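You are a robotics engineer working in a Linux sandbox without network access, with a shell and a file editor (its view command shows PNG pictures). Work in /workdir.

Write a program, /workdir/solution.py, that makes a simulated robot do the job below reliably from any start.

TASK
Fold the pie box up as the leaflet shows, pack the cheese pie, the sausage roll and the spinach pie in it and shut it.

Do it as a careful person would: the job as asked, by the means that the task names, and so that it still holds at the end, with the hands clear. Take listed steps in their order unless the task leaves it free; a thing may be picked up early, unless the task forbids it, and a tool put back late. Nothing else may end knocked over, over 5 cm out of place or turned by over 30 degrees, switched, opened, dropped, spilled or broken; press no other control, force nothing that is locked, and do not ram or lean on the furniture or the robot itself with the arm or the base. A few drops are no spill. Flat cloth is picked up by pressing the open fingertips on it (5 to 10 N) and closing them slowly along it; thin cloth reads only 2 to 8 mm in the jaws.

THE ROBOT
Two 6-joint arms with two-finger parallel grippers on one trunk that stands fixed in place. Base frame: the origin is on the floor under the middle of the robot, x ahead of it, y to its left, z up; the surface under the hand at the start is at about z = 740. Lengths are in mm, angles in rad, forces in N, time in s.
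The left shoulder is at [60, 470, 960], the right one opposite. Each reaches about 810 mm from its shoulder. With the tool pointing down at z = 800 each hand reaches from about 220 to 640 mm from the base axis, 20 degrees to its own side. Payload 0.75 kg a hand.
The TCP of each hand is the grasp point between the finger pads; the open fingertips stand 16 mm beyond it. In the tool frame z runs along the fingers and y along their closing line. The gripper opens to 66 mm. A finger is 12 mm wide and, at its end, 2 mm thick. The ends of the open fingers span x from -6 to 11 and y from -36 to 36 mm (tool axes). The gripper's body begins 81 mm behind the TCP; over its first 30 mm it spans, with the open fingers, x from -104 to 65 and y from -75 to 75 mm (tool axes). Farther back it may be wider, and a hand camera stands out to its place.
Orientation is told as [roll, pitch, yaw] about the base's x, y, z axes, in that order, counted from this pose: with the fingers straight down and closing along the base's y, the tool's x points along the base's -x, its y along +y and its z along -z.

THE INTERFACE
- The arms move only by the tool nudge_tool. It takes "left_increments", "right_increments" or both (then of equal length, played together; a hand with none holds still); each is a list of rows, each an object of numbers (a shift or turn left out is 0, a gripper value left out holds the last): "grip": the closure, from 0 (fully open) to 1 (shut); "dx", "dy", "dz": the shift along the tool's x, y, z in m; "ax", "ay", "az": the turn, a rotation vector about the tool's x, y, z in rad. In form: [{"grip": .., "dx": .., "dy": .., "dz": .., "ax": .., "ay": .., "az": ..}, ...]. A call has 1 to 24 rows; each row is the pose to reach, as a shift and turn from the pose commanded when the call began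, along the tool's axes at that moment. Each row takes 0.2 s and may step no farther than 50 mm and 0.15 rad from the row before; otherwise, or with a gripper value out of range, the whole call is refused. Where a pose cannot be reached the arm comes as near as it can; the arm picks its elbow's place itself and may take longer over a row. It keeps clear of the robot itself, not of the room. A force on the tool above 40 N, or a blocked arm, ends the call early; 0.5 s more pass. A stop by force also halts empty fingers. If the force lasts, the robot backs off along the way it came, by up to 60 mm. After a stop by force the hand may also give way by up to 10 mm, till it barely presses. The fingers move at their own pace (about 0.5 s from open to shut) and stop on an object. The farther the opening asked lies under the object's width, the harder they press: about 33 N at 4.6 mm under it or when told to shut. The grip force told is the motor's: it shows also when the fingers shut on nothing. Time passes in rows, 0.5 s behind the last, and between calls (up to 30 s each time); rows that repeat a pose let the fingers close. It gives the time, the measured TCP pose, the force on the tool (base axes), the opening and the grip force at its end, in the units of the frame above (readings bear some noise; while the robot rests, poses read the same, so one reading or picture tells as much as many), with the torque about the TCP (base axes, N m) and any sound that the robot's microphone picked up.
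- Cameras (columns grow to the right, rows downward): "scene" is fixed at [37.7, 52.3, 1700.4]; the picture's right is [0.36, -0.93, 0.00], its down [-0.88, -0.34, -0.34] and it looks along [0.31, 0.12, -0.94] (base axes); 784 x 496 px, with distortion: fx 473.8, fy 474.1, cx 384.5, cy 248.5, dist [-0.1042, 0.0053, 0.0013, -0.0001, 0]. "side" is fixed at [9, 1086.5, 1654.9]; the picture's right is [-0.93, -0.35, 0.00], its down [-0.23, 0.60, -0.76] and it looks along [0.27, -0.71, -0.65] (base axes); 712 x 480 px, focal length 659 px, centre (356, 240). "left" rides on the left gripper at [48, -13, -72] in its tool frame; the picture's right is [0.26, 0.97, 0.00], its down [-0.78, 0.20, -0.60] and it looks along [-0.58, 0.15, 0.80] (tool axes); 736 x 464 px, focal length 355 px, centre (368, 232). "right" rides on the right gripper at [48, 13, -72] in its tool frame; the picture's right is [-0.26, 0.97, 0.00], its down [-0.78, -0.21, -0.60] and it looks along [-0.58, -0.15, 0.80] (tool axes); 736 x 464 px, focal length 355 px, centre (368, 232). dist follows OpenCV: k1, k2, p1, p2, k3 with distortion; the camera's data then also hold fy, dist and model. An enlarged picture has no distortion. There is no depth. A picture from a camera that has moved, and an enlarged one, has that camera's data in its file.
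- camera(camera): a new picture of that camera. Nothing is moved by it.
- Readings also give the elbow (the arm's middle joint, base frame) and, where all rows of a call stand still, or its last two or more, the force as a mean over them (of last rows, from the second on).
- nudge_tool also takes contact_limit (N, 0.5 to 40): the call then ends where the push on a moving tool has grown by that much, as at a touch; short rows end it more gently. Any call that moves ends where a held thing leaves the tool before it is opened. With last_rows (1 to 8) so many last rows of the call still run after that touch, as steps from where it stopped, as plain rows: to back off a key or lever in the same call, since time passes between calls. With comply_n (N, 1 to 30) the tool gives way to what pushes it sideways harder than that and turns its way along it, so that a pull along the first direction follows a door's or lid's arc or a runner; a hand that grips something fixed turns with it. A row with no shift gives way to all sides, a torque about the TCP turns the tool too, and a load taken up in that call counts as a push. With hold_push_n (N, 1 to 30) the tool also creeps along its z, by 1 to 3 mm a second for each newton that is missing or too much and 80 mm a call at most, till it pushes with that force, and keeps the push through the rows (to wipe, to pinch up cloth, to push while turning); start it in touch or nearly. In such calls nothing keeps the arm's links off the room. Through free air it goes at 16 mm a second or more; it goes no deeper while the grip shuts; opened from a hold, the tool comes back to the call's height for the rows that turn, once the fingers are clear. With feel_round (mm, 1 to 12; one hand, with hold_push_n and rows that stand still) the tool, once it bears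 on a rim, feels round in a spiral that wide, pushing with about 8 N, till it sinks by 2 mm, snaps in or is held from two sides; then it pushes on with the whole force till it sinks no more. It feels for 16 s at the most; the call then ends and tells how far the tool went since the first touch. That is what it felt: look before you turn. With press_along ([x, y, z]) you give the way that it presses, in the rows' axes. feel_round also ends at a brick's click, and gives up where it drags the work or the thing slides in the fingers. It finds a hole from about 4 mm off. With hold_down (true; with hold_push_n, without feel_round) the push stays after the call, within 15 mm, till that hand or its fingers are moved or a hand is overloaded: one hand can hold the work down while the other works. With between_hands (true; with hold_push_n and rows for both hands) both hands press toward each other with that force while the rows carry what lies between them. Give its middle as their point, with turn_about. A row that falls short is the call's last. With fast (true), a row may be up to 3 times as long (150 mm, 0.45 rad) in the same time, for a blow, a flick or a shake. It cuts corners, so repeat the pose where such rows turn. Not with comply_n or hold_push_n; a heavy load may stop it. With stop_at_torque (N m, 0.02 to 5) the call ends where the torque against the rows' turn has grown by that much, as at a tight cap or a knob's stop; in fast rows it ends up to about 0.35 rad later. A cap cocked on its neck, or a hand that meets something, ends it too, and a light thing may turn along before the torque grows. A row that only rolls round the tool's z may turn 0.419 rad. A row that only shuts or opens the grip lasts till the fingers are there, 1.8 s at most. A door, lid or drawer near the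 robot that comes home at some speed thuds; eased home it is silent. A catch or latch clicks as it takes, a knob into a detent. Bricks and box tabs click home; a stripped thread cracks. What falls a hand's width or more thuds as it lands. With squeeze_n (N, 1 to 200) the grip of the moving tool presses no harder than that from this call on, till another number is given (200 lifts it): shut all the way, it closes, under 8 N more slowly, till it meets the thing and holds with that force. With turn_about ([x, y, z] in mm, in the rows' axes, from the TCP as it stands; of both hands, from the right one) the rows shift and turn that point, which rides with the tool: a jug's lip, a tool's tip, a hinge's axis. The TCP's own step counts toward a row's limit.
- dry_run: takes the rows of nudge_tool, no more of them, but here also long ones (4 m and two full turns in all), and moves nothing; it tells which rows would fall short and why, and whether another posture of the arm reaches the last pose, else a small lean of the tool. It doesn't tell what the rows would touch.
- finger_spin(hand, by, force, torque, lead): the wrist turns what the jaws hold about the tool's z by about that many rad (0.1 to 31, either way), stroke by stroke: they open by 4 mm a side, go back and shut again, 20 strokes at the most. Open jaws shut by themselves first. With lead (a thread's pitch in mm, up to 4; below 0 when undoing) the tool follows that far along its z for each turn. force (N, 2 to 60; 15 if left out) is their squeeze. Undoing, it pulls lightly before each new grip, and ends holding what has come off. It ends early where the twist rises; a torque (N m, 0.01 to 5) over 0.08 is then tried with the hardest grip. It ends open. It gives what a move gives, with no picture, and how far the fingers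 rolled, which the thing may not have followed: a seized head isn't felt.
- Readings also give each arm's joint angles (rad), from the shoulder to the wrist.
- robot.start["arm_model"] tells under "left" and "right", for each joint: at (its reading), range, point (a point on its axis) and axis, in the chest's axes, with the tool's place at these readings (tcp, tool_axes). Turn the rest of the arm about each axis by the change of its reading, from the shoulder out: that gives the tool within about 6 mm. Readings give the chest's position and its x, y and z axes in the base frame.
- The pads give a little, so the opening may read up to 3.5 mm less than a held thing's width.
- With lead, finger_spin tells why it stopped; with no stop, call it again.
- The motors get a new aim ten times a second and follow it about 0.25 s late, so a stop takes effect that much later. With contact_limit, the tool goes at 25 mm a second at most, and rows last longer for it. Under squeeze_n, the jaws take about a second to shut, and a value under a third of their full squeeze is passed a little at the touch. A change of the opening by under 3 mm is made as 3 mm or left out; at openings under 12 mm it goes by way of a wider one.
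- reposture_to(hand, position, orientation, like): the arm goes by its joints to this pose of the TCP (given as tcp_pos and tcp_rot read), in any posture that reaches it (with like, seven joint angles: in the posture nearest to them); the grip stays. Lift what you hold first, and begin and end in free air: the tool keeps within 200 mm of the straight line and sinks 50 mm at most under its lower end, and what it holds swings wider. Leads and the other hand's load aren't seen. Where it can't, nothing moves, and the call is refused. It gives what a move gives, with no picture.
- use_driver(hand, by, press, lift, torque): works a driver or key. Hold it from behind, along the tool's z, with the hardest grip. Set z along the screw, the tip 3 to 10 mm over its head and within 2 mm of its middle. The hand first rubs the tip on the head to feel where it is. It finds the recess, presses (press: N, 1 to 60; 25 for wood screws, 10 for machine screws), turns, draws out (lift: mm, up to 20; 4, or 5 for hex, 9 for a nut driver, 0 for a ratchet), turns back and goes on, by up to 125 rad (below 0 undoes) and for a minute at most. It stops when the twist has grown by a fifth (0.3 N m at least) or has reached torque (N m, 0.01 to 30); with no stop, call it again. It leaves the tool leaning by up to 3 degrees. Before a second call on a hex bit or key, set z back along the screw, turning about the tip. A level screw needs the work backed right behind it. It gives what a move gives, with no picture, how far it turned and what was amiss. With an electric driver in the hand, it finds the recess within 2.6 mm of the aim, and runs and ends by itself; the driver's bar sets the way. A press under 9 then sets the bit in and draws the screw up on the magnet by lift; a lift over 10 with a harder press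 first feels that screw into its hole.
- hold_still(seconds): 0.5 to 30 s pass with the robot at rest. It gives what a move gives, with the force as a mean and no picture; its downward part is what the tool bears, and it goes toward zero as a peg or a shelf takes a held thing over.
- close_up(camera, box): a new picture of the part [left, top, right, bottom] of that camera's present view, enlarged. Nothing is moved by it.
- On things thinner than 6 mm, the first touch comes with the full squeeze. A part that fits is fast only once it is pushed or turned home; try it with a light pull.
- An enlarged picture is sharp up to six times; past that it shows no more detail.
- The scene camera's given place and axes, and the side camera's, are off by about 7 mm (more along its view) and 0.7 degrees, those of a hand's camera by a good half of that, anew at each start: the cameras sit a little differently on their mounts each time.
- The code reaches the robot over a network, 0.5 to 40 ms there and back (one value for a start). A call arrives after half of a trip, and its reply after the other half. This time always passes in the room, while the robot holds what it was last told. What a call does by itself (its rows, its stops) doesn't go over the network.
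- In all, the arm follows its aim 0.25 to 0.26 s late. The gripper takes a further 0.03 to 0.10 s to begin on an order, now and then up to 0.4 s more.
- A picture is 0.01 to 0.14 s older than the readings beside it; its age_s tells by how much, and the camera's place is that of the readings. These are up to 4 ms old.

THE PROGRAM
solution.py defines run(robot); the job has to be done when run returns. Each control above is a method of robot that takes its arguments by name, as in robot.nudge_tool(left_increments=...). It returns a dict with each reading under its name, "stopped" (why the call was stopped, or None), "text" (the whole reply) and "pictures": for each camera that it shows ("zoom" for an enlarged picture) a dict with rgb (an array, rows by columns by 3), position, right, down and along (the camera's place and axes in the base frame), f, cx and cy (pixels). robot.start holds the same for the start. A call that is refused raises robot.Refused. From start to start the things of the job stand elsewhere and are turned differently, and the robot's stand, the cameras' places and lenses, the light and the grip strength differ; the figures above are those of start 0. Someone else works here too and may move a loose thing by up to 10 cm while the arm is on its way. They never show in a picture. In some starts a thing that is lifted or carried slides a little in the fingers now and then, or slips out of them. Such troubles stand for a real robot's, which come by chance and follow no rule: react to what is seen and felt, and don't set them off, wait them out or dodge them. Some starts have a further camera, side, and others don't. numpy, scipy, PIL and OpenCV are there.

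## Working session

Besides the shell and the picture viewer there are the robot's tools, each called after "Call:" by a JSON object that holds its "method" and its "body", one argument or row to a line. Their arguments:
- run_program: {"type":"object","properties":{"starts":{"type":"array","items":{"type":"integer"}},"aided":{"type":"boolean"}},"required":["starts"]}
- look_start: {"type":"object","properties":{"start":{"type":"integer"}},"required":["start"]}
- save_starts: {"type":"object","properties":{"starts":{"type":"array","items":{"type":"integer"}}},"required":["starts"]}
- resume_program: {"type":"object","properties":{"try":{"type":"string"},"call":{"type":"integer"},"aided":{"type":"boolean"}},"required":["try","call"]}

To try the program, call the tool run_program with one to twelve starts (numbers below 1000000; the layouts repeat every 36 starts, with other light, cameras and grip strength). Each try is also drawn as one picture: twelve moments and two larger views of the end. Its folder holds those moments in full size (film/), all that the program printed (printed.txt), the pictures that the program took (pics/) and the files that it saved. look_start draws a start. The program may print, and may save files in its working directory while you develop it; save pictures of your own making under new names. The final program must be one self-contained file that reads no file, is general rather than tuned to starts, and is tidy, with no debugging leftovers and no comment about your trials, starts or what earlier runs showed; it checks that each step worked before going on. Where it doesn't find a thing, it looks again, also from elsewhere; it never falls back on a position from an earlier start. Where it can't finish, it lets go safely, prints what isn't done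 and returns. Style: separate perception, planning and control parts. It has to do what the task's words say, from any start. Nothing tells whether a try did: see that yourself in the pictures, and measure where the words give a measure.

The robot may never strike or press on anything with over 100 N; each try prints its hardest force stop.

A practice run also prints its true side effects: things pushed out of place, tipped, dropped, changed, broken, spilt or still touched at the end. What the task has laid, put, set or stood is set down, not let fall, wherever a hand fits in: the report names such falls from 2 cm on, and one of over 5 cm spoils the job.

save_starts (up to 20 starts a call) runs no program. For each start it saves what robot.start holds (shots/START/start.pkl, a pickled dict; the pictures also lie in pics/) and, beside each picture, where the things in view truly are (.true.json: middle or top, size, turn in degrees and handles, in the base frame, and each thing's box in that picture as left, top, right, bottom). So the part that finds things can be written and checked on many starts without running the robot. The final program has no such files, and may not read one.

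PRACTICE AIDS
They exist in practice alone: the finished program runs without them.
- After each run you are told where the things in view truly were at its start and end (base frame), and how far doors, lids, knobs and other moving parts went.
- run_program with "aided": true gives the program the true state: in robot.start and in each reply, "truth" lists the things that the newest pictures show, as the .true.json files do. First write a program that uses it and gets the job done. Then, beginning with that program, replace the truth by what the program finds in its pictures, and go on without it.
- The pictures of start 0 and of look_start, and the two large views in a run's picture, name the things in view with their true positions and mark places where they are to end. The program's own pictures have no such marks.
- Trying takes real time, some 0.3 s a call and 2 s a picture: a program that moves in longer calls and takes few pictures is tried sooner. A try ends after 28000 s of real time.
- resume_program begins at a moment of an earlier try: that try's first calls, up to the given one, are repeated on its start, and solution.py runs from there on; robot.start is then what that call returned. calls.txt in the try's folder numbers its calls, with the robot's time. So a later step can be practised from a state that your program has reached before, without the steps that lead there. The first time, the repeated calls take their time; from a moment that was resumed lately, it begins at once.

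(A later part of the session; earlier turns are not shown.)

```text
truly, at the start (base frame, mm): pie box middle [362.0, 155.0, 741.0], turned -93.0 degrees; cheese pie middle [340.0, -106.0, 756.0], turned -104.0 degrees; pie box inside top [365.0, 155.0, 742.0], turned -93.0 degrees; sausage roll middle [426.0, -127.0, 756.0], turned -104.0 degrees; spinach pie middle [511.0, -148.0, 755.0], turned -104.0 degrees; pastry tray middle [426.0, -127.0, 745.0], turned -104.0 degrees; pie box right inner wall middle [352.0, -36.0, 741.0], turned to -0.1 degrees (shut 90.0, open 0.0); pie box right wall top middle [354.0, -2.0, 741.0], turned to -0.1 degrees (shut 90.0, open 0.0); pie box right outer wall middle [355.0, 32.0, 741.0], turned to 0.1 degrees (shut 90.0, open 0.0); pie box front wall middle [271.0, 160.0, 741.0], turned to 0.0 degrees (shut 90.0, open 0.0); pie box right front ear middle [267.0, 45.0, 741.0], turned to 0.0 degrees (shut 90.0, open 0.0); pie box right back ear middle [445.0, 37.0, 741.0], turned to 0.0 degrees (shut 90.0, open 0.0); pie box back wall middle [452.0, 151.0, 741.0], turned to 0.0 degrees (shut 90.0, open 0.0); pie box left front ear middle [278.0, 274.0, 741.0], turned to -0.0 degrees (shut 90.0, open 0.0); pie box left outer wall middle [368.0, 278.0, 741.0], turned to -0.0 degrees (shut 90.0, open 0.0); pie box left wall top middle [369.0, 312.0, 741.0], turned to 0.0 degrees (shut 90.0, open 0.0)
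truly, at the end (base frame, mm): pie box middle [385.0, 154.0, 741.0], turned -85.0 degrees; cheese pie middle [369.0, 188.0, 752.0], turned 4.0 degrees; pie box inside top [389.0, 155.0, 742.0], turned -85.0 degrees; sausage roll middle [427.0, 127.0, 753.0], turned 95.0 degrees; spinach pie middle [373.0, 114.0, 752.0], turned 50.0 degrees; dehumidifier fan middle [530.0, -590.0, 910.0], turned to -0.0 degrees (shut 0.0, open 360.0); pie box left wall top middle [377.0, 243.0, 805.0], turned to 89.0 degrees (shut 90.0, open 0.0); pie box left outer wall middle [377.0, 245.0, 773.0], turned to 89.6 degrees (shut 90.0, open 0.0); pie box left lid wing middle [378.0, 236.0, 779.0], turned to 90.7 degrees (shut 90.0, open 0.0); pie box left front ear middle [344.0, 239.0, 772.0], turned to 89.5 degrees (shut 90.0, open 0.0); pie box left inner wall middle [377.0, 240.0, 774.0], turned to 90.4 degrees (shut 90.0, open 0.0); pie box left back ear middle [409.0, 246.0, 771.0], turned to 89.5 degrees (shut 90.0, open 0.0); dehumidifier switch middle [401.0, -770.0, 915.0], turned to -0.0 degrees (shut 0.0, open 56.0); pie box lid middle [386.0, 154.0, 803.0], turned to 91.5 degrees (shut 90.0, open 0.0); pie box front wall middle [327.0, 149.0, 773.0], turned to 89.4 degrees (shut 90.0, open 0.0); pie box tuck flap middle [329.0, 149.0, 772.0], turned to 88.1 degrees (shut 90.0, open 0.0)
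truly, parts that move: pie box right inner wall turns from 90 (shut) to 0 (open) degrees: -0.1 at the start, -0.3 to 103.7 on the way, 90.2 at the end; pie box right wall top turns from 90 (shut) to 0 (open) degrees: -0.1 at the start, -0.3 to 103.2 on the way, 89.1 at the end; pie box right outer wall turns from 90 (shut) to 0 (open) degrees: 0.1 at the start, -5.2 to 90.4 on the way, 89.6 at the end; pie box front wall turns from 90 (shut) to 0 (open) degrees: 0 at the start, 0 to 143.8 on the way, 89.4 at the end; pie box right front ear turns from 90 (shut) to 0 (open) degrees: 0 at the start, -6.4 to 151.2 on the way, 89.5 at the end; pie box right back ear turns from 90 (shut) to 0 (open) degrees: 0 at the start, -21.6 to 161.3 on the way, 89.5 at the end; pie box back wall turns from 90 (shut) to 0 (open) degrees: 0 at the start, 0 to 148.3 on the way, 90.6 at the end; pie box left front ear turns from 90 (shut) to 0 (open) degrees: -0 at the start, -27.6 to 153.1 on the way, 89.5 at the end
The box is folded, packed and shut.

start 29: the program ran to its end; ended at 914 s after 536 calls; force stops 0; side effects: none; picture: runs/081_start29/film.png
truly, at the start (base frame, mm): pie box middle [355.0, 281.0, 741.0], turned -93.0 degrees; cheese pie middle [458.0, -65.0, 754.0], turned -178.0 degrees; pie box inside top [359.0, 281.0, 742.0], turned -93.0 degrees; sausage roll middle [461.0, -153.0, 755.0], turned -178.0 degrees; spinach pie middle [463.0, -241.0, 754.0], turned -178.0 degrees; pie box back wall middle [446.0, 276.0, 741.0], turned to -0.0 degrees (shut 90.0, open 0.0); pie box left back ear middle [450.0, 391.0, 741.0], turned to 0.0 degrees (shut 90.0, open 0.0); pie box lid middle [535.0, 271.0, 741.0], turned to -0.0 degrees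 (shut 90.0, open 0.0); pie box left outer wall middle [362.0, 404.0, 741.0], turned to -0.0 degrees (shut 90.0, open 0.0); pie box left lid wing middle [542.0, 378.0, 741.0], turned to 0.0 degrees (shut 90.0, open 0.0); pie box left wall top middle [364.0, 438.0, 741.0], turned to 0.0 degrees (shut 90.0, open 0.0); pie box right back ear middle [437.0, 162.0, 741.0], turned to 0.0 degrees (shut 90.0, open 0.0); pastry tray middle [461.0, -153.0, 744.0], turned -178.0 degrees; pie box front wall middle [265.0, 286.0, 741.0], turned to 0.0 degrees (shut 90.0, open 0.0); pie box right outer wall middle [348.0, 159.0, 741.0], turned to -0.0 degrees (shut 90.0, open 0.0); pie box right lid wing middle [530.0, 165.0, 741.0], turned to 0.0 degrees (shut 90.0, open 0.0)
truly, at the end (base frame, mm): pie box middle [372.0, 150.0, 741.0], turned -86.0 degrees; cheese pie middle [353.0, 185.0, 752.0], turned 4.0 degrees; pie box inside top [376.0, 150.0, 742.0], turned -86.0 degrees; sausage roll middle [413.0, 123.0, 753.0], turned 92.0 degrees; spinach pie middle [357.0, 113.0, 752.0], turned -29.0 degrees; dehumidifier fan middle [530.0, -590.0, 910.0], turned to -0.0 degrees (shut 0.0, open 360.0); pie box left wall top middle [366.0, 239.0, 805.0], turned to 88.0 degrees (shut 90.0, open 0.0); pie box left outer wall middle [366.0, 241.0, 773.0], turned to 89.6 degrees (shut 90.0, open 0.0); pie box left lid wing middle [366.0, 232.0, 779.0], turned to 91.4 degrees (shut 90.0, open 0.0); pie box left front ear middle [333.0, 236.0, 772.0], turned to 89.5 degrees (shut 90.0, open 0.0); pie box left inner wall middle [366.0, 236.0, 774.0], turned to 91.4 degrees (shut 90.0, open 0.0); pie box left back ear middle [398.0, 241.0, 771.0], turned to 89.5 degrees (shut 90.0, open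 0.0); pie box lid middle [373.0, 150.0, 803.0], turned to 91.5 degrees (shut 90.0, open 0.0); pie box front wall middle [313.0, 146.0, 773.0], turned to 89.4 degrees (shut 90.0, open 0.0); pie box tuck flap middle [316.0, 146.0, 772.0], turned to 88.1 degrees (shut 90.0, open 0.0); pie box back wall middle [430.0, 154.0, 773.0], turned to 90.6 degrees (shut 90.0, open 0.0)
truly, parts that move: pie box back wall turns from 90 (shut) to 0 (open) degrees: -0 at the start, -0 to 148.4 on the way, 90.6 at the end; pie box left back ear turns from 90 (shut) to 0 (open) degrees: 0 at the start, -29.3 to 155.9 on the way, 89.5 at the end; pie box lid turns from 90 (shut) to 0 (open) degrees: -0 at the start, -0.6 to 91.5 on the way, 91.5 at the end; pie box left outer wall turns from 90 (shut) to 0 (open) degrees: -0 at the start, -0.7 to 90.4 on the way, 89.6 at the end; pie box left lid wing turns from 90 (shut) to 0 (open) degrees: 0 at the start, 0 to 154.5 on the way, 91.4 at the end; pie box left wall top turns from 90 (shut) to 0 (open) degrees: 0 at the start, -0.3 to 103.4 on the way, 88 at the end; pie box right back ear turns from 90 (shut) to 0 (open) degrees: 0 at the start, -21.8 to 158.9 on the way, 89.5 at the end; pie box front wall turns from 90 (shut) to 0 (open) degrees: 0 at the start, 0 to 142.9 on the way, 89.4 at the end
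The box is folded, packed and shut.

start 30: the program ran to its end; ended at 912 s after 526 calls; force stops 0; side effects: none; picture: runs/081_start30/film.png
truly, at the start (base frame, mm): pie box middle [332.0, 174.0, 741.0], turned -122.0 degrees; cheese pie middle [291.0, -273.0, 754.0], turned -74.0 degrees; pie box inside top [336.0, 172.0, 742.0], turned -122.0 degrees; sausage roll middle [376.0, -249.0, 755.0], turned -74.0 degrees; spinach pie middle [460.0, -224.0, 754.0], turned -74.0 degrees; pie box right back ear middle [347.0, 30.0, 741.0], turned to 0.0 degrees (shut 90.0, open 0.0); pie box back wall middle [409.0, 126.0, 741.0], turned to -0.0 degrees (shut 90.0, open 0.0); pie box right outer wall middle [267.0, 70.0, 741.0], turned to -0.0 degrees (shut 90.0, open 0.0); pie box right wall top middle [249.0, 41.0, 741.0], turned to 0.0 degrees (shut 90.0, open 0.0); pastry tray middle [376.0, -249.0, 744.0], turned -74.0 degrees; pie box right lid wing middle [429.0, -13.0, 741.0], turned to 0.0 degrees (shut 90.0, open 0.0); pie box right inner wall middle [231.0, 12.0, 741.0], turned to 0.0 degrees (shut 90.0, open 0.0); pie box lid middle [485.0, 78.0, 741.0], turned to -0.0 degrees (shut 90.0, open 0.0); pie box right front ear middle [196.0, 124.0, 741.0], turned to -0.0 degrees (shut 90.0, open 0.0); pie box front wall middle [256.0, 222.0, 741.0], turned to 0.0 degrees (shut 90.0, open 0.0); pie box left back ear middle [468.0, 224.0, 741.0], turned to 0.0 degrees (shut 90.0, open 0.0)
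truly, at the end (base frame, mm): pie box middle [383.0, 149.0, 741.0], turned -85.0 degrees; cheese pie middle [366.0, 183.0, 752.0], turned 5.0 degrees; pie box inside top [387.0, 149.0, 742.0], turned -85.0 degrees; sausage roll middle [424.0, 120.0, 753.0], turned 96.0 degrees; spinach pie middle [376.0, 107.0, 752.0], turned 84.0 degrees; dehumidifier fan middle [480.0, -690.0, 910.0], turned to -0.0 degrees (shut 0.0, open 360.0); pie box left wall top middle [376.0, 237.0, 805.0], turned to 88.4 degrees (shut 90.0, open 0.0); pie box left outer wall middle [375.0, 240.0, 773.0], turned to 89.6 degrees (shut 90.0, open 0.0); pie box left front ear middle [343.0, 235.0, 772.0], turned to 89.5 degrees (shut 90.0, open 0.0); pie box left lid wing middle [376.0, 231.0, 779.0], turned to 90.8 degrees (shut 90.0, open 0.0); pie box left inner wall middle [376.0, 235.0, 774.0], turned to 91.0 degrees (shut 90.0, open 0.0); pie box left back ear middle [408.0, 240.0, 771.0], turned to 89.5 degrees (shut 90.0, open 0.0); pastry tray middle [376.0, -249.0, 744.0], turned -74.0 degrees; pie box lid middle [383.0, 149.0, 803.0], turned to 91.4 degrees (shut 90.0, open 0.0); pie box front wall middle [324.0, 144.0, 773.0], turned to 89.4 degrees (shut 90.0, open 0.0); pie box tuck flap middle [326.0, 144.0, 772.0], turned to 88.2 degrees (shut 90.0, open 0.0)
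truly, parts that move: pie box right back ear turns from 90 (shut) to 0 (open) degrees: 0 at the start, -19.8 to 161.8 on the way, 89.5 at the end; pie box back wall turns from 90 (shut) to 0 (open) degrees: -0 at the start, -0 to 147.5 on the way, 90.7 at the end; pie box right outer wall turns from 90 (shut) to 0 (open) degrees: -0 at the start, -3.9 to 90.4 on the way, 89.6 at the end; pie box right wall top turns from 90 (shut) to 0 (open) degrees: 0 at the start, -0.1 to 102.3 on the way, 88.3 at the end; pie box right lid wing turns from 90 (shut) to 0 (open) degrees: 0 at the start, 0 to 155.3 on the way, 92.1 at the end; pie box right inner wall turns from 90 (shut) to 0 (open) degrees: 0 at the start, 0 to 104.7 on the way, 91 at the end; pie box lid turns from 90 (shut) to 0 (open) degrees: -0 at the start, -1.8 to 91.4 on the way, 91.4 at the end; pie box right front ear turns from 90 (shut) to 0 (open) degrees: -0 at the start, -6.5 to 150 on the way, 89.5 at the end
The box is folded, packed and shut.

start 31: the program ran to its end; ended at 900 s after 524 calls; force stops 0; side effects: none; picture: runs/081_start31/film.png
truly, at the start (base frame, mm): pie box middle [329.0, 141.0, 741.0], turned -98.0 degrees; cheese pie middle [293.0, -226.0, 754.0], turned -95.0 degrees; pie box inside top [332.0, 140.0, 742.0], turned -98.0 degrees; sausage roll middle [381.0, -234.0, 755.0], turned -95.0 degrees; spinach pie middle [469.0, -241.0, 754.0], turned -95.0 degrees; pie box right outer wall middle [311.0, 19.0, 741.0], turned to -0.0 degrees (shut 90.0, open 0.0); pie box right back ear middle [400.0, 15.0, 741.0], turned to 0.0 degrees (shut 90.0, open 0.0); pie box right wall top middle [306.0, -15.0, 741.0], turned to 0.0 degrees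 (shut 90.0, open 0.0); pastry tray middle [381.0, -234.0, 744.0], turned -95.0 degrees; pie box back wall middle [418.0, 128.0, 741.0], turned to -0.0 degrees (shut 90.0, open 0.0); pie box right inner wall middle [301.0, -48.0, 741.0], turned to 0.0 degrees (shut 90.0, open 0.0); pie box right front ear middle [224.0, 40.0, 741.0], turned to -0.0 degrees (shut 90.0, open 0.0); pie box front wall middle [239.0, 154.0, 741.0], turned to 0.0 degrees (shut 90.0, open 0.0); pie box right lid wing middle [492.0, 9.0, 741.0], turned to 0.0 degrees (shut 90.0, open 0.0); pie box lid middle [507.0, 115.0, 741.0], turned to -0.0 degrees (shut 90.0, open 0.0); pie box left outer wall middle [346.0, 262.0, 741.0], turned to -0.0 degrees (shut 90.0, open 0.0)
truly, at the end (base frame, mm): pie box middle [366.0, 153.0, 741.0], turned -85.0 degrees; cheese pie middle [350.0, 191.0, 752.0], turned 3.0 degrees; pie box inside top [370.0, 153.0, 742.0], turned -85.0 degrees; sausage roll middle [404.0, 126.0, 753.0], turned 95.0 degrees; spinach pie middle [352.0, 115.0, 752.0], turned 60.0 degrees; pie box left wall top middle [357.0, 241.0, 805.0], turned to 88.5 degrees (shut 90.0, open 0.0); dehumidifier fan middle [480.0, -690.0, 910.0], turned to -0.0 degrees (shut 0.0, open 360.0); pie box left outer wall middle [357.0, 243.0, 773.0], turned to 89.6 degrees (shut 90.0, open 0.0); pie box left lid wing middle [358.0, 234.0, 779.0], turned to 91.5 degrees (shut 90.0, open 0.0); pie box left inner wall middle [358.0, 238.0, 774.0], turned to 90.8 degrees (shut 90.0, open 0.0); pie box left front ear middle [325.0, 238.0, 772.0], turned to 89.5 degrees (shut 90.0, open 0.0); pie box left back ear middle [389.0, 244.0, 771.0], turned to 89.5 degrees (shut 90.0, open 0.0); pastry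 tray middle [381.0, -234.0, 744.0], turned -95.0 degrees; pie box lid middle [366.0, 153.0, 803.0], turned to 91.5 degrees (shut 90.0, open 0.0); pie box front wall middle [307.0, 147.0, 773.0], turned to 89.4 degrees (shut 90.0, open 0.0); pie box tuck flap middle [309.0, 147.0, 772.0], turned to 88.1 degrees (shut 90.0, open 0.0)
truly, parts that move: pie box right outer wall turns from 90 (shut) to 0 (open) degrees: -0 at the start, -0.7 to 90.4 on the way, 89.6 at the end; pie box right back ear turns from 90 (shut) to 0 (open) degrees: 0 at the start, -18.2 to 155.8 on the way, 89.5 at the end; pie box right wall top turns from 90 (shut) to 0 (open) degrees: 0 at the start, -0.2 to 100.7 on the way, 89.7 at the end; pie box back wall turns from 90 (shut) to 0 (open) degrees: -0 at the start, -0 to 146.6 on the way, 90.6 at the end; pie box right inner wall turns from 90 (shut) to 0 (open) degrees: 0 at the start, -0.4 to 106.1 on the way, 89.6 at the end; pie box right front ear turns from 90 (shut) to 0 (open) degrees: -0 at the start, -6.7 to 153 on the way, 89.5 at the end; pie box front wall turns from 90 (shut) to 0 (open) degrees: 0 at the start, 0 to 144 on the way, 89.4 at the end; pie box right lid wing turns from 90 (shut) to 0 (open) degrees: 0 at the start, 0 to 151.4 on the way, 89.7 at the end
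Could not pack the cheese pie: it has been moved
The box is folded, packed and shut.
```

```bash
cd /workdir && ls runs | tail -12 && cp solution.py dev/final_081.py && wc -l src/*.py && cat mk && ls dev
```

```text
081_start20
081_start21
081_start22
081_start23
081_start24
081_start25
081_start26
081_start27
081_start28
081_start29
081_start30
081_start31
   137 src/a_geo.py
    88 src/b_box.py
   131 src/c_arm.py
   132 src/d_space.py
   158 src/e_motion.py
   319 src/f_see.py
    71 src/g2_eyes.py
   178 src/g_find.py
   316 src/h_moves.py
   304 src/i_plan.py
   143 src/j_hands.py
   638 src/k_job.py
  2615 total
#!/usr/bin/env python3
"""./mk [final] [truth] [stop=NAME] [from=RUN:START:CALL] [with=file]"""
import sys,glob,pickle,py_compile
a=dict((x.split('=',1)+[True])[:2] for x in sys.argv[1:])
s=''.join(open(f).read() for f in sorted(glob.glob('/workdir/src/*.py'),key=lambda f:f.replace('g2_','gz_')))
if 'final' not in a:
    state=None
    if 'from' in a:
        r,n,c=map(int,a['from'].split(':')); state=c,pickle.load(open('/workdir/runs/%03d_start%d/rec.pkl'%(r,n),'rb'))['states'][c]
    s+='\nTRUTH=%r; STOP=%r; STATE=%r\n'%('truth' in a,a.get('stop'),state)+open('/workdir/dev/hook.py').read()
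    if 'with' in a: s+=open(a['with']).read()
out=a.get('out','/workdir/solution.py'); open(out,'w').write(s); py_compile.compile(out,doraise=True)
arr.py
cal1.pkl
cal1.py
cal2.py
cal3.py
cal_s1.py
dp.py
drags.py
e1.py
e10.py
e11.py
e12.py
e13.py
e14.py
e15.py
e16.py
e17.py
e18.py
e19.py
e2.py
e20.py
e21.py
e22.py
e23.py
e24.py
e25.py
e26.py
e3.py
e4.py
e5.py
e6.py
e7.py
e8.py
e9.py
ed.py
fake.py
fake2.py
final_081.py
handerr.py
hook.py
inbox.py
inbox2.py
kin.py
leaflets.json
lib0.py
lidfit.py
looks.py
mont.py
off.py
regress.py
showlook.py
sil.py
state.py
stiff.py
stiff2.py
stiff3.py
tops.py
trays.json
tsee.py
vis.py
why.py
x0.py
x1.py
x2.py
x3.py
```

View /workdir/runs/081_start24/film.png

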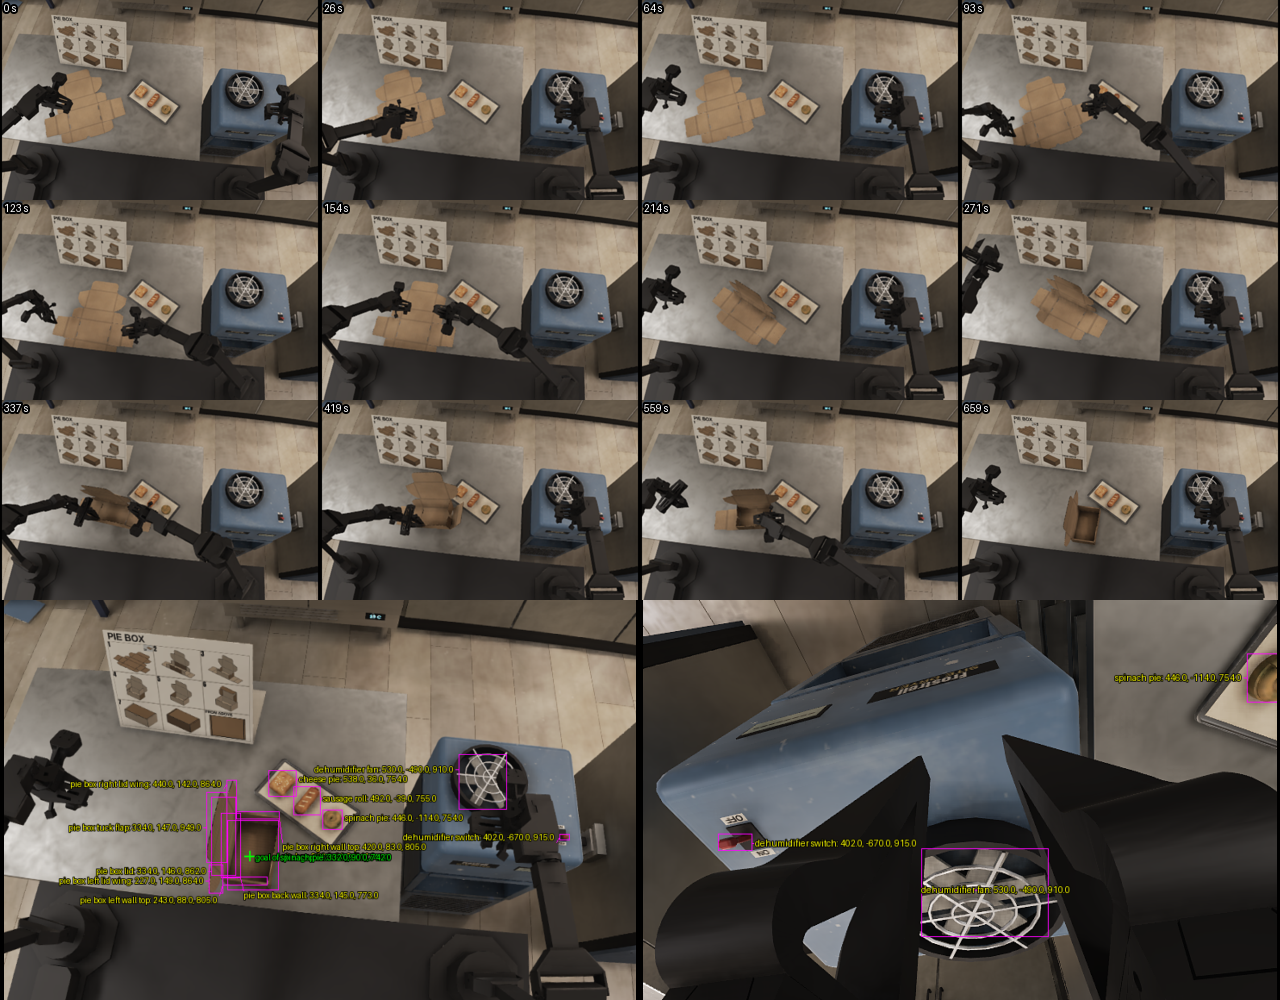

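```bash
cd /workdir && cat src/i_plan.py
```

```text
def tray_solid(inset=0):
    x, y = TRAY_SIZE / 2 - inset
    return block(-x, x, -y, y, 0, 9)


TRAY = tray_solid()
LEAFLET = frustum((0, 200, -600, 600, 0), (300 * np.tan(LEAFLET_LEAN), 200, -600, 600, 300), 40)
BEYOND = block(200, 800, -500, -165, 0, 185, 60)


class World:
    """What is known of the things on the table. Packed pastries have their poses in the frame of the box."""

    def __init__(self):
        self.box = self.leaflet = self.tray = self.near_edge = self.table_end = None
        self.pastries, self.packed = {}, {}

    def room(self, berth):
        """How far a pastry and the fingers stay from those that are packed, and from where the lid's flaps come down."""
        rim = berth.pose(berth.kind.points)[:, :2]
        fingers = berth.pose(np.outer((-1, 0, 1), (0, berth.kind.width / 2 + 5, 0)))[:, :2]
        gaps = [79 - np.abs(rim[:, 0]).max(), 56 + rim[:, 1].min(), 3 * (57 - rim[:, 1].max())]
        for name, pose in self.packed.items():
            other = cv2.convexHull(np.float32(pose(PASTRIES[name].points)[:, :2]))
            gaps += [-cv2.pointPolygonTest(other, tuple(point), True) for point in (*rim[24:48], *fingers)]
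        return min(gaps)

    def overlap(self):
        """Those points of the flat blank's outline on which the tray lies."""
        if self.tray is None or self.box.angles["back"] > 10:
            return []
        return [point for point in self.box.pose(RIM) if all(np.abs(self.tray.inverse()(point)[:2]) < TRAY_SIZE / 2)]

    def things(self, without=None):
        poses = {"leaflet": self.leaflet, "tray": self.tray, "table's end": self.table_end, **self.pastries}
        solids = {"leaflet": LEAFLET, "tray": TRAY, "table's end": BEYOND}
        solids.update((name, kind.solid) for name, kind in PASTRIES.items())
        return {name: solids[name].placed(pose) for name, pose in poses.items() if pose is not None and name != without}


class Station:
    """What a step asks of the box's place: the strokes to be made there, the shapes that the box takes on the way,
    how it is lifted, and the place (x, y, yaw in degrees) at which the arms are most at ease."""

    def __init__(self, preferred, strokes, shapes, lift=Pose()):
        self.preferred, self.strokes, self.lift = vec(*preferred), list(strokes), lift
        self.shapes = [bulk(angles) for angles in shapes]


def bulk(angles):
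    return {name: PANELS[name].solid.placed(frame) for name, frame in own_frames(angles).items()}


def between(start, goal, stride):
    """Poses of the box from start to goal, no point of it moving much farther than the stride."""
    shift, angle = start.gap(goal)
    count = 1 + int(max(shift, 250 * angle) / stride)
    return [start.toward(goal, (i + 1) / count) for i in range(count)]


def along_way(poses, stride):
    return [pose for a, b in zip(poses, poses[1:]) for pose in between(a, b, stride)]


class Planner:
    """Chooses where the box is worked on, how it gets there, and how pastries are taken."""

    OFFSETS = sorted(product(range(-72, 97, 12), range(-96, 157, 12), range(-24, 25, 4)),
                     key=lambda o: o[0] ** 2 + 0.5 * o[1] ** 2 + 12 * o[2] ** 2)

    def __init__(self, arms, world):
        self.arms, self.world, self.chosen = arms, world, {}

    def spaces(self, margin, box=None, without=None):
        """The room around each arm. The table is let down by the margin, since strokes end close to it."""
        things = {**self.world.things(without), "table": ROOM["table"].placed(Pose(-margin * UP))}
        return {hand: Space(arm, things, box) for hand, arm in self.arms.items()}

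    def postures(self, stroke, frame, space, margin, touch=("table",)):
        """The postures for a stroke's keys, or None. With a margin they are also well within the joints' range."""
        arm, result = space.arm, []
        slack = 0.02 if margin > 5 else 0.06
        for tool, _ in stroke.keys:
            pose = frame @ tool
            q = arm.solve(pose, result[-1], slack=slack) if result else arm.posture(pose, slack=slack, over=stroke.over)
            if q is None or arm.ease(q) < margin - 5:
                return None
            result.append(q)
        clear = all(space.gap(q, width, touch) >= margin for q, (_, width) in zip(result, stroke.keys))
        return result if clear else None

    def obstacles(self, margin=14):
        """What the box has to keep clear of. Where there is hardly any room, it may graze the tray's rim."""
        things = self.world.things()
        if margin < 3 and "tray" in things:
            things["tray"] = tray_solid(14).placed(self.world.tray)
        return Solids({"deck": ROOM["deck"], **things})

    def leeway(self, shape, pose, obstacles):
        """How far a box of that shape stays from the things around it and from slipping over the table's edge."""
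        gaps = Solids({name: solid.placed(pose) for name, solid in shape.items()}).gaps(obstacles).min(0)
        gaps[obstacles.names.index("leaflet")] += 4
        return min(gaps.min(), pose(PANELS["floor"].corners)[:, 0].min() - self.world.near_edge + 35)

    def suits(self, station, flat, margin, spaces=None, obstacles=None):
        pose, spaces, obstacles = flat @ station.lift, spaces or self.spaces(margin), obstacles or self.obstacles(margin)
        if any(self.leeway(shape, pose, obstacles) < margin for shape in station.shapes):
            return False
        for stroke in station.strokes:
            if self.postures(stroke, pose, spaces[stroke.hand], margin) is None:
                station.strokes.sort(key=lambda other: other is not stroke)
                return False
        return True

    def place(self, station):
        """The place nearest to the preferred one that suits the step."""
        key = tuple(station.preferred)
        flat, margin = self.chosen.get(key, (None, 0))
        if flat and self.suits(station, flat, min(margin, 7)):
            return flat
        for margin in (14, 7, 2):
            spaces, obstacles = self.spaces(margin), self.obstacles(margin)
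            for x, y, yaw in station.preferred + self.OFFSETS:
                flat = on_table(x, y, rad(yaw))
                if self.suits(station, flat, margin, spaces, obstacles):
                    self.chosen[key] = flat, margin
                    return flat
        raise Trouble("there is no room for the box")

    def way(self, start, goal, lift=Pose()):
        """Poses by which the box can slide from start to goal without meeting anything."""
        shape, obstacles = bulk(self.world.box.angles), self.obstacles()
        needed = min([8] + [self.leeway(shape, end @ lift, obstacles) - 1.5 for end in (start, goal)])
        middle = start.toward(goal, 0.5)
        shifts = sorted(product(range(-60, 61, 20), range(-40, 121, 20)), key=norm)
        turns = [middle.R, start.R, goal.R]
        for vias in [[]] + [[Pose(middle.p + (*shift, 0), R)] for shift in shifts for R in turns]:
            poses = [start] + vias + [goal]
            if all(self.leeway(shape, pose @ lift, obstacles) >= needed for pose in along_way(poses, 12)):
                return poses
        raise Trouble("there is no way for the box")

    def pad(self, hand, way):
        """A fingertip's poses on a flat panel, for sliding the blank along as much of a way as can be.

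        Both hands are rolled alike, since they are told one direction to press in.
        """
        box, s = self.world.box, SIDES[hand]
        space = self.spaces(8, box)[hand]
        spots = [(195, 0, "inner"), (115, -88, "front ear"), (115, 88, "back ear"), (208, 38, "inner"),
                 (208, -38, "inner"), (120, 0, "outer"), (30, 0, None)]
        attitudes = ((-105, 30), (-115, 39), (-70, 30), (-40, 20)) if s > 0 else ((40, 30), (90, 25), (0, 25), (0, 5))
        frames, best = box.frames(), []
        for (u, v, part), (lean, tilt) in product(spots, attitudes):
            spot = vec(s * u, v, 1)
            if frames[hand + " " + part if part else "floor"](spot)[2] > TABLE + 4:
                continue
            poses = [tool_pose(pose(spot) + 2 * UP, lean, tilt, 180) for pose in way]
            postures = [space.arm.posture(poses[0] + 27 * UP)]
            if postures[0] is None or space.gap(postures[0], 0, ("table",)) < 12:
                continue
            free = self.spaces(8)[hand]
            for pose in poses:
                q = space.arm.solve(pose, postures[-1])
                if q is None or space.arm.ease(q) < 8 or free.gap(q, 0, ("table",)) < 8:
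                    break
                postures.append(q)
            best = max(best, poses[:len(postures) - 1], key=len)
            if len(best) == len(way):
                break
        return best

    def straight_way(self, goal):
        """The way for one fingertip, which cannot turn the blank: into the clear, and as near to a goal as can be."""
        pose, shape, obstacles = self.world.box.pose, bulk(self.world.box.angles), self.obstacles()
        ends = [pose + (x, y, 0) for x, y in product(range(-60, 61, 10), range(0 if self.world.overlap() else -60, 91, 10))]
        ends.sort(key=lambda end: 0.1 * norm(end.p - goal.p) - min(self.leeway(shape, end, obstacles), 18))
        needed = min(8, self.leeway(shape, pose, obstacles) - 1.5)
        return [pose] + next(way for way in (between(pose, end, 8) for end in ends)
                             if all(self.leeway(shape, step, obstacles) >= needed for step in way))

    def tray_grip(self, hand):
        """The stroke that sets the jaws astride the tray's rim, as near as can be to where it lies on the blank."""
        tray, space, under = self.world.tray, self.spaces(0)[hand], np.mean(self.world.overlap(), 0)
        x, y = TRAY_SIZE / 2 - 4
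        spots = [(tray((s * x, along, 0)), 90) for s in (-1, 1) for along in range(-110, 111, 22)]
        spots += [(tray((along, s * y, 0)), 0) for s in (-1, 1) for along in (-40, 0, 40)]
        spots.sort(key=lambda pair: norm(pair[0] - under))
        for (spot, along), tilt, spin in product(spots[:8], (0, 20, -20, 35, -35), (90, -90)):
            lean = deg(Box(tray).yaw) + along
            stroke = Stroke(hand, lambda z: (tool_pose(spot + z * UP, lean, tilt, spin), 38), [45, 4], stride=12)
            postures = self.postures(stroke, Pose(), space, 3, ("table", "tray"))
            if postures and abs(postures[-1][5]) < 2.2:
                return stroke
        raise Trouble("the tray cannot be lifted off the blank")

    def berth(self, hand, name):
        """The place nearest to the pastry's own at which it has room; where there is none, on top of the others."""
        own, space = vec(*BERTHS[name]), self.spaces(0)[hand]
        shifts = product(range(-84, 85, 4), range(-52, 53, 4))
        options = [(Berth(name, *(own + shift)), norm(shift)) for shift in shifts if all(np.abs(own + shift) < (54, 40))]
        scores = [min(self.world.room(berth), 8) - 0.04 * distance for berth, distance in options]
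        for i in np.argsort(scores)[:-9:-1]:
            if scores[i] > -9 and self.postures(placing(hand, options[i][0]), self.world.box.pose, space, -3):
                return options[i][0]
        return Berth(name, 0, 0, 22)

    def grasp(self, hand, name, berth):
        """The stroke that takes a pastry, and the frame that it is made in.

        The tool leans as it will at the berth, so that the pastry comes down level, or more where it has to reach far.
        """
        pose, options = self.world.pastries[name], []
        on_tray = self.world.tray is not None and all(np.abs(self.world.tray.inverse()(pose.p)[:2]) < TRAY_SIZE / 2)
        space = self.spaces(10, self.world.box, name)[hand]
        for more, sideways in sorted(product(range(0, 29, 7), (0, -12, 12)), key=lambda pair: pair[0] + 2 * abs(pair[1])):
            stroke = picking(hand, 11 if on_tray else 8, berth.lean - 3 + more, sideways)
            awkward = 0.15 * (more + 2 * abs(sideways))
            if options and min(option[0] for option in options) < awkward - 4:
                break
            for yaw in rad(range(0, 360, 15) if berth.kind.round else (90, 270)):
                frame = pose @ Pose(R=turn((0, 0, yaw)))
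                postures = self.postures(stroke, frame, space, -3, ("table", "tray"))
                if postures:
                    ease = min(min(space.arm.ease(q) for q in postures), 30)
                    gap = min(space.gap(postures[-1], OPEN, ("table", "tray")), 12)
                    options.append((abs(postures[-1][5]) + awkward - 0.1 * ease - 0.3 * gap, stroke, frame))
        if not options:
            raise Trouble(f"the {name} is out of reach")
        return min(options, key=lambda option: option[0])[1:]

    def viewpoint(self, hand, point, azimuth, elevation):
        """A posture from which a hand's camera sees a point, past the fingers and from about that direction; or None."""
        arm, space = self.arms[hand], self.spaces(0, self.world.box)[hand]
        changes = sorted(product((0, -15, 15, -30, 30), (0, 10, 20), (0, -30, 30)), key=lambda c: norm(vec(*c) * (1, 1, 0.5)))
        for (aside, higher, farther), spin in product(changes, (-90, 90)):
            R = tool_pose(point, azimuth + aside, 90 - elevation - higher - 15 * np.sign(spin), spin).R
            q = arm.posture(Pose(point - R @ ((220 + farther) * PAST_FINGERS + LENS), R))
            if q is not None and arm.ease(q) > 15 and space.gap(q, OPEN) > 30:
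                return q
        return None

    def viewpoints(self, hand):
        """Postures from which a hand's camera sees the blank, with the wrist turned in many ways."""
        arm, middle = self.arms[hand], self.world.box.pose((0, 50, 0))
        inward, space = unit((arm.shoulder - middle) * (1, 1, 0)), self.spaces(0)[hand]
        for spin, aside, tilt in ((-190, 35, 25), (-140, -40, 35), (-90, 0, 5), (-60, 45, 35), (0, -30, 20), (50, 10, 35)):
            R = tool_pose(middle, deg(np.arctan2(inward[1], inward[0])) + aside, tilt, spin).R
            sight = R @ vec(-0.35, 0, 0.93)
            for back in sorted(range(-160, 320, 20), key=abs):
                q = arm.posture(Pose(middle + 230 * sight / sight[2] + back * inward - R @ LENS, R))
                if q is not None and arm.ease(q) > 20 and space.gap(q, OPEN) > 45:
                    yield q
                    break


def wall_station(wall, angles):
    """The back wall is raised near the robot and creased farther out, where the front wall is done next."""
    strokes = [wall_raising(wall, angles)] + ([] if ear_is_up(wall, angles) else [pinning(wall), prying(wall)])
    if wall == "back":
        return Station((345, 185, -96), strokes, [angles])
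    return Station((415, 195, -104), strokes + [wall_creasing(name) for name in WALLS], [angles, {**angles, "back": 152}])


def holding(side):
    """How the box is held while a side is folded."""
    return front_grip() if side == "right" else side_grip("right")


def ear_station(side, angles):
    strokes = [back_ear_folding(side, angles), front_ear_folding(side), holding(side)]
    if side == "right":
        return Station((385, 150, -102), strokes, [angles], tipped(side, 18))
    return Station((392, 148, -85), strokes, [angles])


def raising_station(side, angles):
    preferred, tip = ((370, 140, -92), 15) if side == "right" else ((392, 148, -85), 13)
    return Station(preferred, [side_raising(side), holding(side)], [angles], tipped(side, tip))


def rolling_station(side, angles):
    strokes = [side_rolling(side, angles), holding(side)]
    if side == "right":
        return Station((368, 155, -83), strokes + [back_squaring(angles), side_grip("right")], [angles])
    return Station((405, 150, -72), strokes, [angles])


def turning_grip():
    """The left hand's hold on its own side wall, high enough to miss what lies in the box."""
    return side_grip("left", 16, 45)


def packing_station(angles):
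    strokes = [placing("right", Berth(name, *place)) for name, place in BERTHS.items()]
    return Station((335, 95, -3), strokes + [turning_grip()], [angles])


def lid_station(angles):
    folded = {**angles, "lid": 0, "tuck": 62}
    strokes = [wing_folding(side, folded) for side in SIDES] + [lid_grip(folded), tuck_folding(folded), tuck_grip("left", folded)]
    return Station((385, 150, -86), strokes + [shutting(folded), turning_grip()], [angles])
```

```bash
cd /workdir && sed -n 1,330p src/k_job.py
```

```text
LOOKOUTS = {"left": Pose((250, 260, 1050), FINGERS_DOWN), "right": Pose((250, -50, 1050), FINGERS_DOWN)}
LID_STATES = [{"lid": lid, "tuck": tuck} for lid, tuck in ((90, 88), (76, 98), (48, 66), (26, 64), (5, 64))]


class Hold:
    """A hand's hold on the box: the tool in the box's frame, the box's place on the table and how it is lifted from there."""

    def __init__(self, grasp, flat):
        self.grasp, self.flat, self.lift = grasp, flat, Pose()

    @property
    def lifted(self):
        """The side that is off the table, if any."""
        return None if self.lift.R[2, 2] > 0.999 else "right" if self.lift.R[2, 0] > 0 else "left"

    def note(self, pose):
        """Takes in that the box is seen at this pose, where it has turned or slid in the jaws."""
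        tool = self.flat @ self.lift @ self.grasp
        self.flat = laid_flat(pose @ self.lift.inverse())
        self.grasp = (self.flat @ self.lift).inverse() @ tool


def laid_flat(pose):
    return on_table(*pose.p[:2], Box(pose).yaw)


def close_to(a, b, mm, degrees):
    shift, angle = a.gap(b)
    return shift < mm and angle < rad(degrees)


def in_box(place):
    return abs(place.p[0]) < 80 and abs(place.p[1]) < 50


class Job:
    """Does the steps in their order. What is seen of the box tells which step is next, so a failed one is done again."""

    TRIES = 4

    def __init__(self, robot):
        self.world = World()
        self.hands = Hands(robot, self.world)
        self.eyes = Eyes(self.hands, self.world)
        self.planner = Planner(self.hands.arms, self.world)
        self.holds, self.tabs = {}, Counter()
        self.surveyed, self.carried = False, None

    @property
    def box(self):
        return self.world.box

    @property
    def angles(self):
        return self.world.box.angles

    @property
    def locked(self):
        """The sides both of whose tabs have been heard to click home."""
        return [side for side in SIDES if self.tabs[side] >= 2]

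    def steps(self):
        """Each step's name, whether it is done, how it is done, and how it may have left the creases if it fails."""
        angles = self.angles if self.box else Box(Pose()).angles

        def unsure(*names):
            return [{name: angles[name] for name in names}]

        yield "find the things", self.surveyed, self.survey, []
        for wall in WALLS:
            yield f"raise the {wall} wall", angles[wall] > 62, partial(self.raise_wall, wall), unsure(wall, f"left {wall} ear")
        for side in ("right", "left"):
            outer, top, inner = (f"{side} {part}" for part in ("outer", "top", "inner"))
            rolled = angles[top] > 30
            for wall in WALLS:
                ear = f"{side} {wall} ear"
                yield f"fold the {ear} in", rolled or angles[ear] > 70, partial(self.fold_ear, side, wall), unsure(ear)
            yield f"raise the {side} side", rolled or angles[outer] > 35, partial(self.raise_side, side), unsure(outer)
            if side == "right":
                yield "set the back wall upright", rolled or angles["back"] > 82, self.square_back, unsure("back")
            shapes = [dict(zip((outer, top, inner), shape)) for shape in ((48, 0, 0), (51, 57, 37), (90, 82, 98))]
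            yield f"roll and lock the {side} side", side in self.locked, partial(self.lock_side, side), shapes
        for name in BERTHS:
            yield f"pack the {name}", name in self.world.packed, partial(self.pack, name), []
        for part in ("left wing", "tuck", "right wing"):
            least, step = (48, self.fold_tuck) if part == "tuck" else (86, partial(self.fold_wing, part.split()[0]))
            yield f"fold the lid's {part}", angles[part] > least or angles["lid"] > 35, step, unsure(part)
        yield "shut the lid", angles["lid"] > 86, self.shut, LID_STATES

    def run(self):
        tries = Counter()
        while True:
            left = [(name, step, outcomes) for name, done, step, outcomes in self.steps() if not done]
            if not left or tries[left[0][0]] >= self.TRIES:
                break
            tries[left[0][0]] += 1
            self.attempt(*left[0])
        self.clear_hands()
        print("Not done: " + "; ".join(step[0] for step in left) if left else "The box is folded, packed and shut.")

    def attempt(self, name, step, outcomes):
        try:
            step()
        except (Trouble, self.hands.robot.Refused) as trouble:
            print(f"Could not {name}: {trouble}")
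            self.recover(outcomes)

    def clear_hands(self):
        """Sets down what is held, lets go and takes both hands out of the way, as far as that can be done."""
        moves = [self.put_back] + [partial(self.withdraw, hand) for hand in HANDS if hand not in self.holds]
        moves += [partial(move, hand) for hand in self.holds for move in (self.let_go, self.withdraw)]
        for move in moves:
            try:
                move()
            except (Trouble, self.hands.robot.Refused) as trouble:
                print(f"While clearing the hands: {trouble}")
        self.holds = {}

    def withdraw(self, hand):
        hands = self.hands
        if np.abs(hands.goal[hand] - hands.arms[hand].home).max() > 0.05:
            try:
                hands.ease_off(hand, max(hands.width(hand), 26))
                hands.draw_back(hand, 50)
            finally:
                hands.home(hand)

    def put_back(self):
        """Sets a pastry that is still in the hand down where it was taken."""
        if self.carried is not None:
            (stroke, frame), self.carried = self.carried, None
            if self.hands.width(stroke.hand) > 15:
                self.hands.enter(stroke, frame, keep_grip=True)
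                self.hands.send({stroke.hand: self.hands.line(stroke.hand, frame @ stroke.end + UP, step=12)})
                self.hands.jaws(stroke.hand, OPEN, 3, squeeze_n=200)

    def recover(self, outcomes):
        self.clear_hands()
        if self.surveyed:
            try:
                self.look(*outcomes, mm=25, degrees=12, doubt=45 if len(outcomes) == 1 else 7)
            except Trouble as trouble:
                print(f"While looking again: {trouble}")

    def survey(self):
        hands, world = self.hands, self.world
        hands.send({hand: hands.swing(hand, arm.home) for hand, arm in hands.arms.items()}, dict.fromkeys(HANDS, OPEN))
        world.box = self.search({}, {})
        self.find_things(self.eyes.table())
        self.calibrate()
        self.find_things(self.eyes.table())
        self.surveyed = True

    def find_things(self, view):
        world, reach = self.world, np.vstack(outlines(self.box))
        leaflet = find_leaflet(view) or on_table(reach[:, 0].max(), 0, 0)
        world.leaflet = leaflet @ Pose((max(0, leaflet.inverse()(reach)[:, 0].max() + 4), 0, 0))
        world.near_edge = reach[:, 0].min()
        self.find_food(view)
        if world.tray is not None:
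            world.table_end = on_table(0, TRAY.placed(world.tray).points[:, 1].min(), 0)

    def find_food(self, view):
        """Finds the tray and the pastries that are still to be packed."""
        world = self.world
        world.tray = find_tray(view) or world.tray
        world.pastries = find_pastries(view, world, [name for name in PASTRIES if name not in world.packed])

    def calibrate(self):
        def overview():
            return Fit([self.eyes.overhead(np.vstack(outlines(self.box)))], self.box, floating(15, 2), {}).solve()

        before, sightings = overview(), {}
        for hand in HANDS:
            sightings[hand] = []
            for q in self.planner.viewpoints(hand):
                self.hands.go(hand, q)
                sightings[hand] += filter(None, [self.eyes.sight_blank(hand, self.box)])
            self.hands.home(hand)
            if len(sightings[hand]) < 3:
                raise Trouble(f"the {hand} hand's camera does not see the blank well")
        fit = overview()
        if not close_to(fit.box.pose, before.box.pose, 4, 1):
            raise Trouble("the blank has been moved")
        self.eyes.scene, pose = calibrate(self.hands.arms, Sighting(fit, 0.1), sightings)
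        self.world.box = Box(pose)

    def creases(self):
        """Where each crease is taken to be while it isn't worked on, and how many degrees it may be off."""
        result = {name: (angle, 3) if angle > 10 else (0, 2) for name, angle in self.angles.items() if name != "floor"}
        if self.angles["back"] > 10:
            result["back"] = self.angles["back"], 7
        result.update((name, (angle, 0.3)) for name, angle in self.angles.items() if "wing" in name and angle > 70)
        for side in self.locked:
            result.update({side + " " + part: (90, 0) for part in ("back ear", "front ear", "outer", "top", "inner")})
            result.update(dict.fromkeys(WALLS, (89, 1)))
        return result

    def look(self, *expected, mm=8, degrees=4, doubt=20):
        """Brings what is known of the box up to date; expected are guesses at the creases that were worked on."""
        creases, pose_doubt, pivot = self.creases(), lying(mm, degrees), (0, 0, 0)
        for hold in self.holds.values():
            pose_doubt += vec(0, 0, 1.5, rad(1.2), rad(1.2), 0)
            if hold.lifted:
                pose_doubt[3], pivot = rad(4), PIVOTS[hold.lifted]
            if hold.lifted == "right":
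                creases.update({"left top": (6, 3), "left inner": (4, 3)})
        angles, doubts = ({name: pair[i] for name, pair in creases.items()} for i in (0, 1))
        doubts.update((name, doubt) for guess in expected for name in guess)
        pose = self.box.pose if self.holds else laid_flat(self.box.pose)
        guesses = [Box(pose, {**angles, **guess}) for guess in expected or [{}]]
        self.world.box = self.perceive(guesses, pose_doubt, doubts, pivot)

    def perceive(self, guesses, pose_doubt, doubts, pivot):
        """Looks for the box where it should be, then around there, then all over the table."""
        fit = self.eyes.box(guesses, pose_doubt, doubts, pivot)
        if not fit.trusted:
            fit = self.eyes.box(guesses, np.maximum(pose_doubt, lying(60, 20)), doubts, pivot)
        if fit.trusted:
            return fit.box
        if self.holds:
            raise Trouble("the box is not to be seen as it should be")
        return self.search(fit.prior.angles, doubts)

    def search(self, angles, doubts):
        """Looks for the box all over the table."""
        for view in self.views_of_table():
            fit = find_box(view, angles, doubts)
            if fit.trusted:
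                return fit.box
        raise Trouble("the box is not to be seen")

    def views_of_table(self):
        """From above, then again with the arms out of the way, then from each hand."""
        yield self.eyes.table()
        self.clear_hands()
        yield self.eyes.table()
        for hand in HANDS:
            self.hands.go(hand, self.hands.arms[hand].posture(LOOKOUTS[hand]))
            view = self.eyes.table(hand)
            self.hands.home(hand)
            yield view

    def turn_to(self, hand, point, azimuth, elevation):
        """Brings a hand's camera before a point of the box, if it can get there; the direction is in the box's frame."""
        q = self.planner.viewpoint(hand, self.box.pose(point), deg(self.box.yaw) + azimuth, elevation)
        self.hands.go(hand, self.hands.arms[hand].home if q is None else q, OPEN)

    def confirm(self):
        """Looks again once a hand has arrived, since the box may have been moved meanwhile."""
        before = self.box.pose
        self.look()
        if not close_to(before, self.box.pose, 12, 6):
            raise Trouble("the box has been moved")

    def approach(self, plan):
        """Goes to the start of the stroke that plan makes from the creases' angles, and gives that stroke."""
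        self.hands.enter(plan(self.angles), self.box.pose)
        self.confirm()
        return plan(self.angles)

    def take(self, hand, plan):
        """Pinches the box."""
        stroke = self.approach(plan)
        self.hands.perform(stroke, self.box.pose)
        self.hands.jaws(hand, 0, 2)
        self.note_hold(hand)

    def note_hold(self, hand):
        self.holds[hand] = Hold(self.box.pose.inverse() @ self.hands.pose(hand), self.box.pose)

    def let_go(self, hand, distance=70):
        hold = self.holds.get(hand)
        if hold:
            if hold.lifted:
                self.move_box(hand, [hold.flat @ hold.lift, hold.flat])
            del self.holds[hand]
            self.hands.jaws(hand, 28, 2)
            self.hands.draw_back(hand, distance)

    def move_box(self, hand, poses):
        self.hands.glide(hand, *[pose @ self.holds[hand].grasp for pose in along_way(poses, 14)], rest=1)
        self.world.box = Box(poses[-1], self.angles)

    def stands_for(self, station, flat):
        """Whether a place of the box is near the one chosen for a step and will do for it."""
        goal = self.planner.place(station)
        return close_to(flat, goal, 5, 2) or close_to(flat, goal, 25, 8) and self.planner.suits(station, flat, 3)

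    def shift(self, hand, station):
        """Takes the held box to its place for a step, lifted on the way as it is at the higher end."""
        hold, goal = self.holds[hand], self.planner.place(station)
        self.hands.home(OTHER[hand])
        lift = min(hold.lift, station.lift, key=lambda pose: pose.R[2, 2])
        way = [pose @ lift for pose in self.planner.way(hold.flat, goal, lift)]
        self.move_box(hand, [hold.flat @ hold.lift] + way + [goal @ station.lift])
        hold.flat, hold.lift = goal, station.lift

    def carry(self, hand, station):
        """Shifts the held box until it is seen to stand right for a step."""
        hold = self.holds[hand]
        for _ in range(3):
            if close_to(hold.lift, station.lift, 13, 4.5) and self.stands_for(station, hold.flat):
                return
            self.shift(hand, station)
            self.look(mm=12, degrees=6)
            if not close_to(self.box.pose, hold.flat @ hold.lift, 35, 16):
                raise Trouble("the box has not come along")
            hold.note(self.box.pose)

    def free_blank(self):
        """The right hand lifts the tray's edge a little while the left hand draws the blank out from under it."""
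        hands, stroke = self.hands, self.planner.tray_grip("right")
        way = self.planner.straight_way(self.box.pose)
        paths = self.reach_for(way, "left")
        hands.enter(stroke, Pose())
        hands.perform(stroke, Pose())
        hands.jaws("right", 0, 3)
        hands.glide("right", stroke.end + 14 * UP, step=5)
        self.drag(way, paths)
        hands.glide("right", stroke.end, step=5)
        hands.jaws("right", stroke.keys[0][1], 3)
        hands.glide("right", stroke.start)
        hands.home("right")
        self.find_food(self.eyes.table())

    def slide(self, station):
        """Slides the flat-sided blank toward its place for a step, a fingertip of each hand on it, till it will do."""
```

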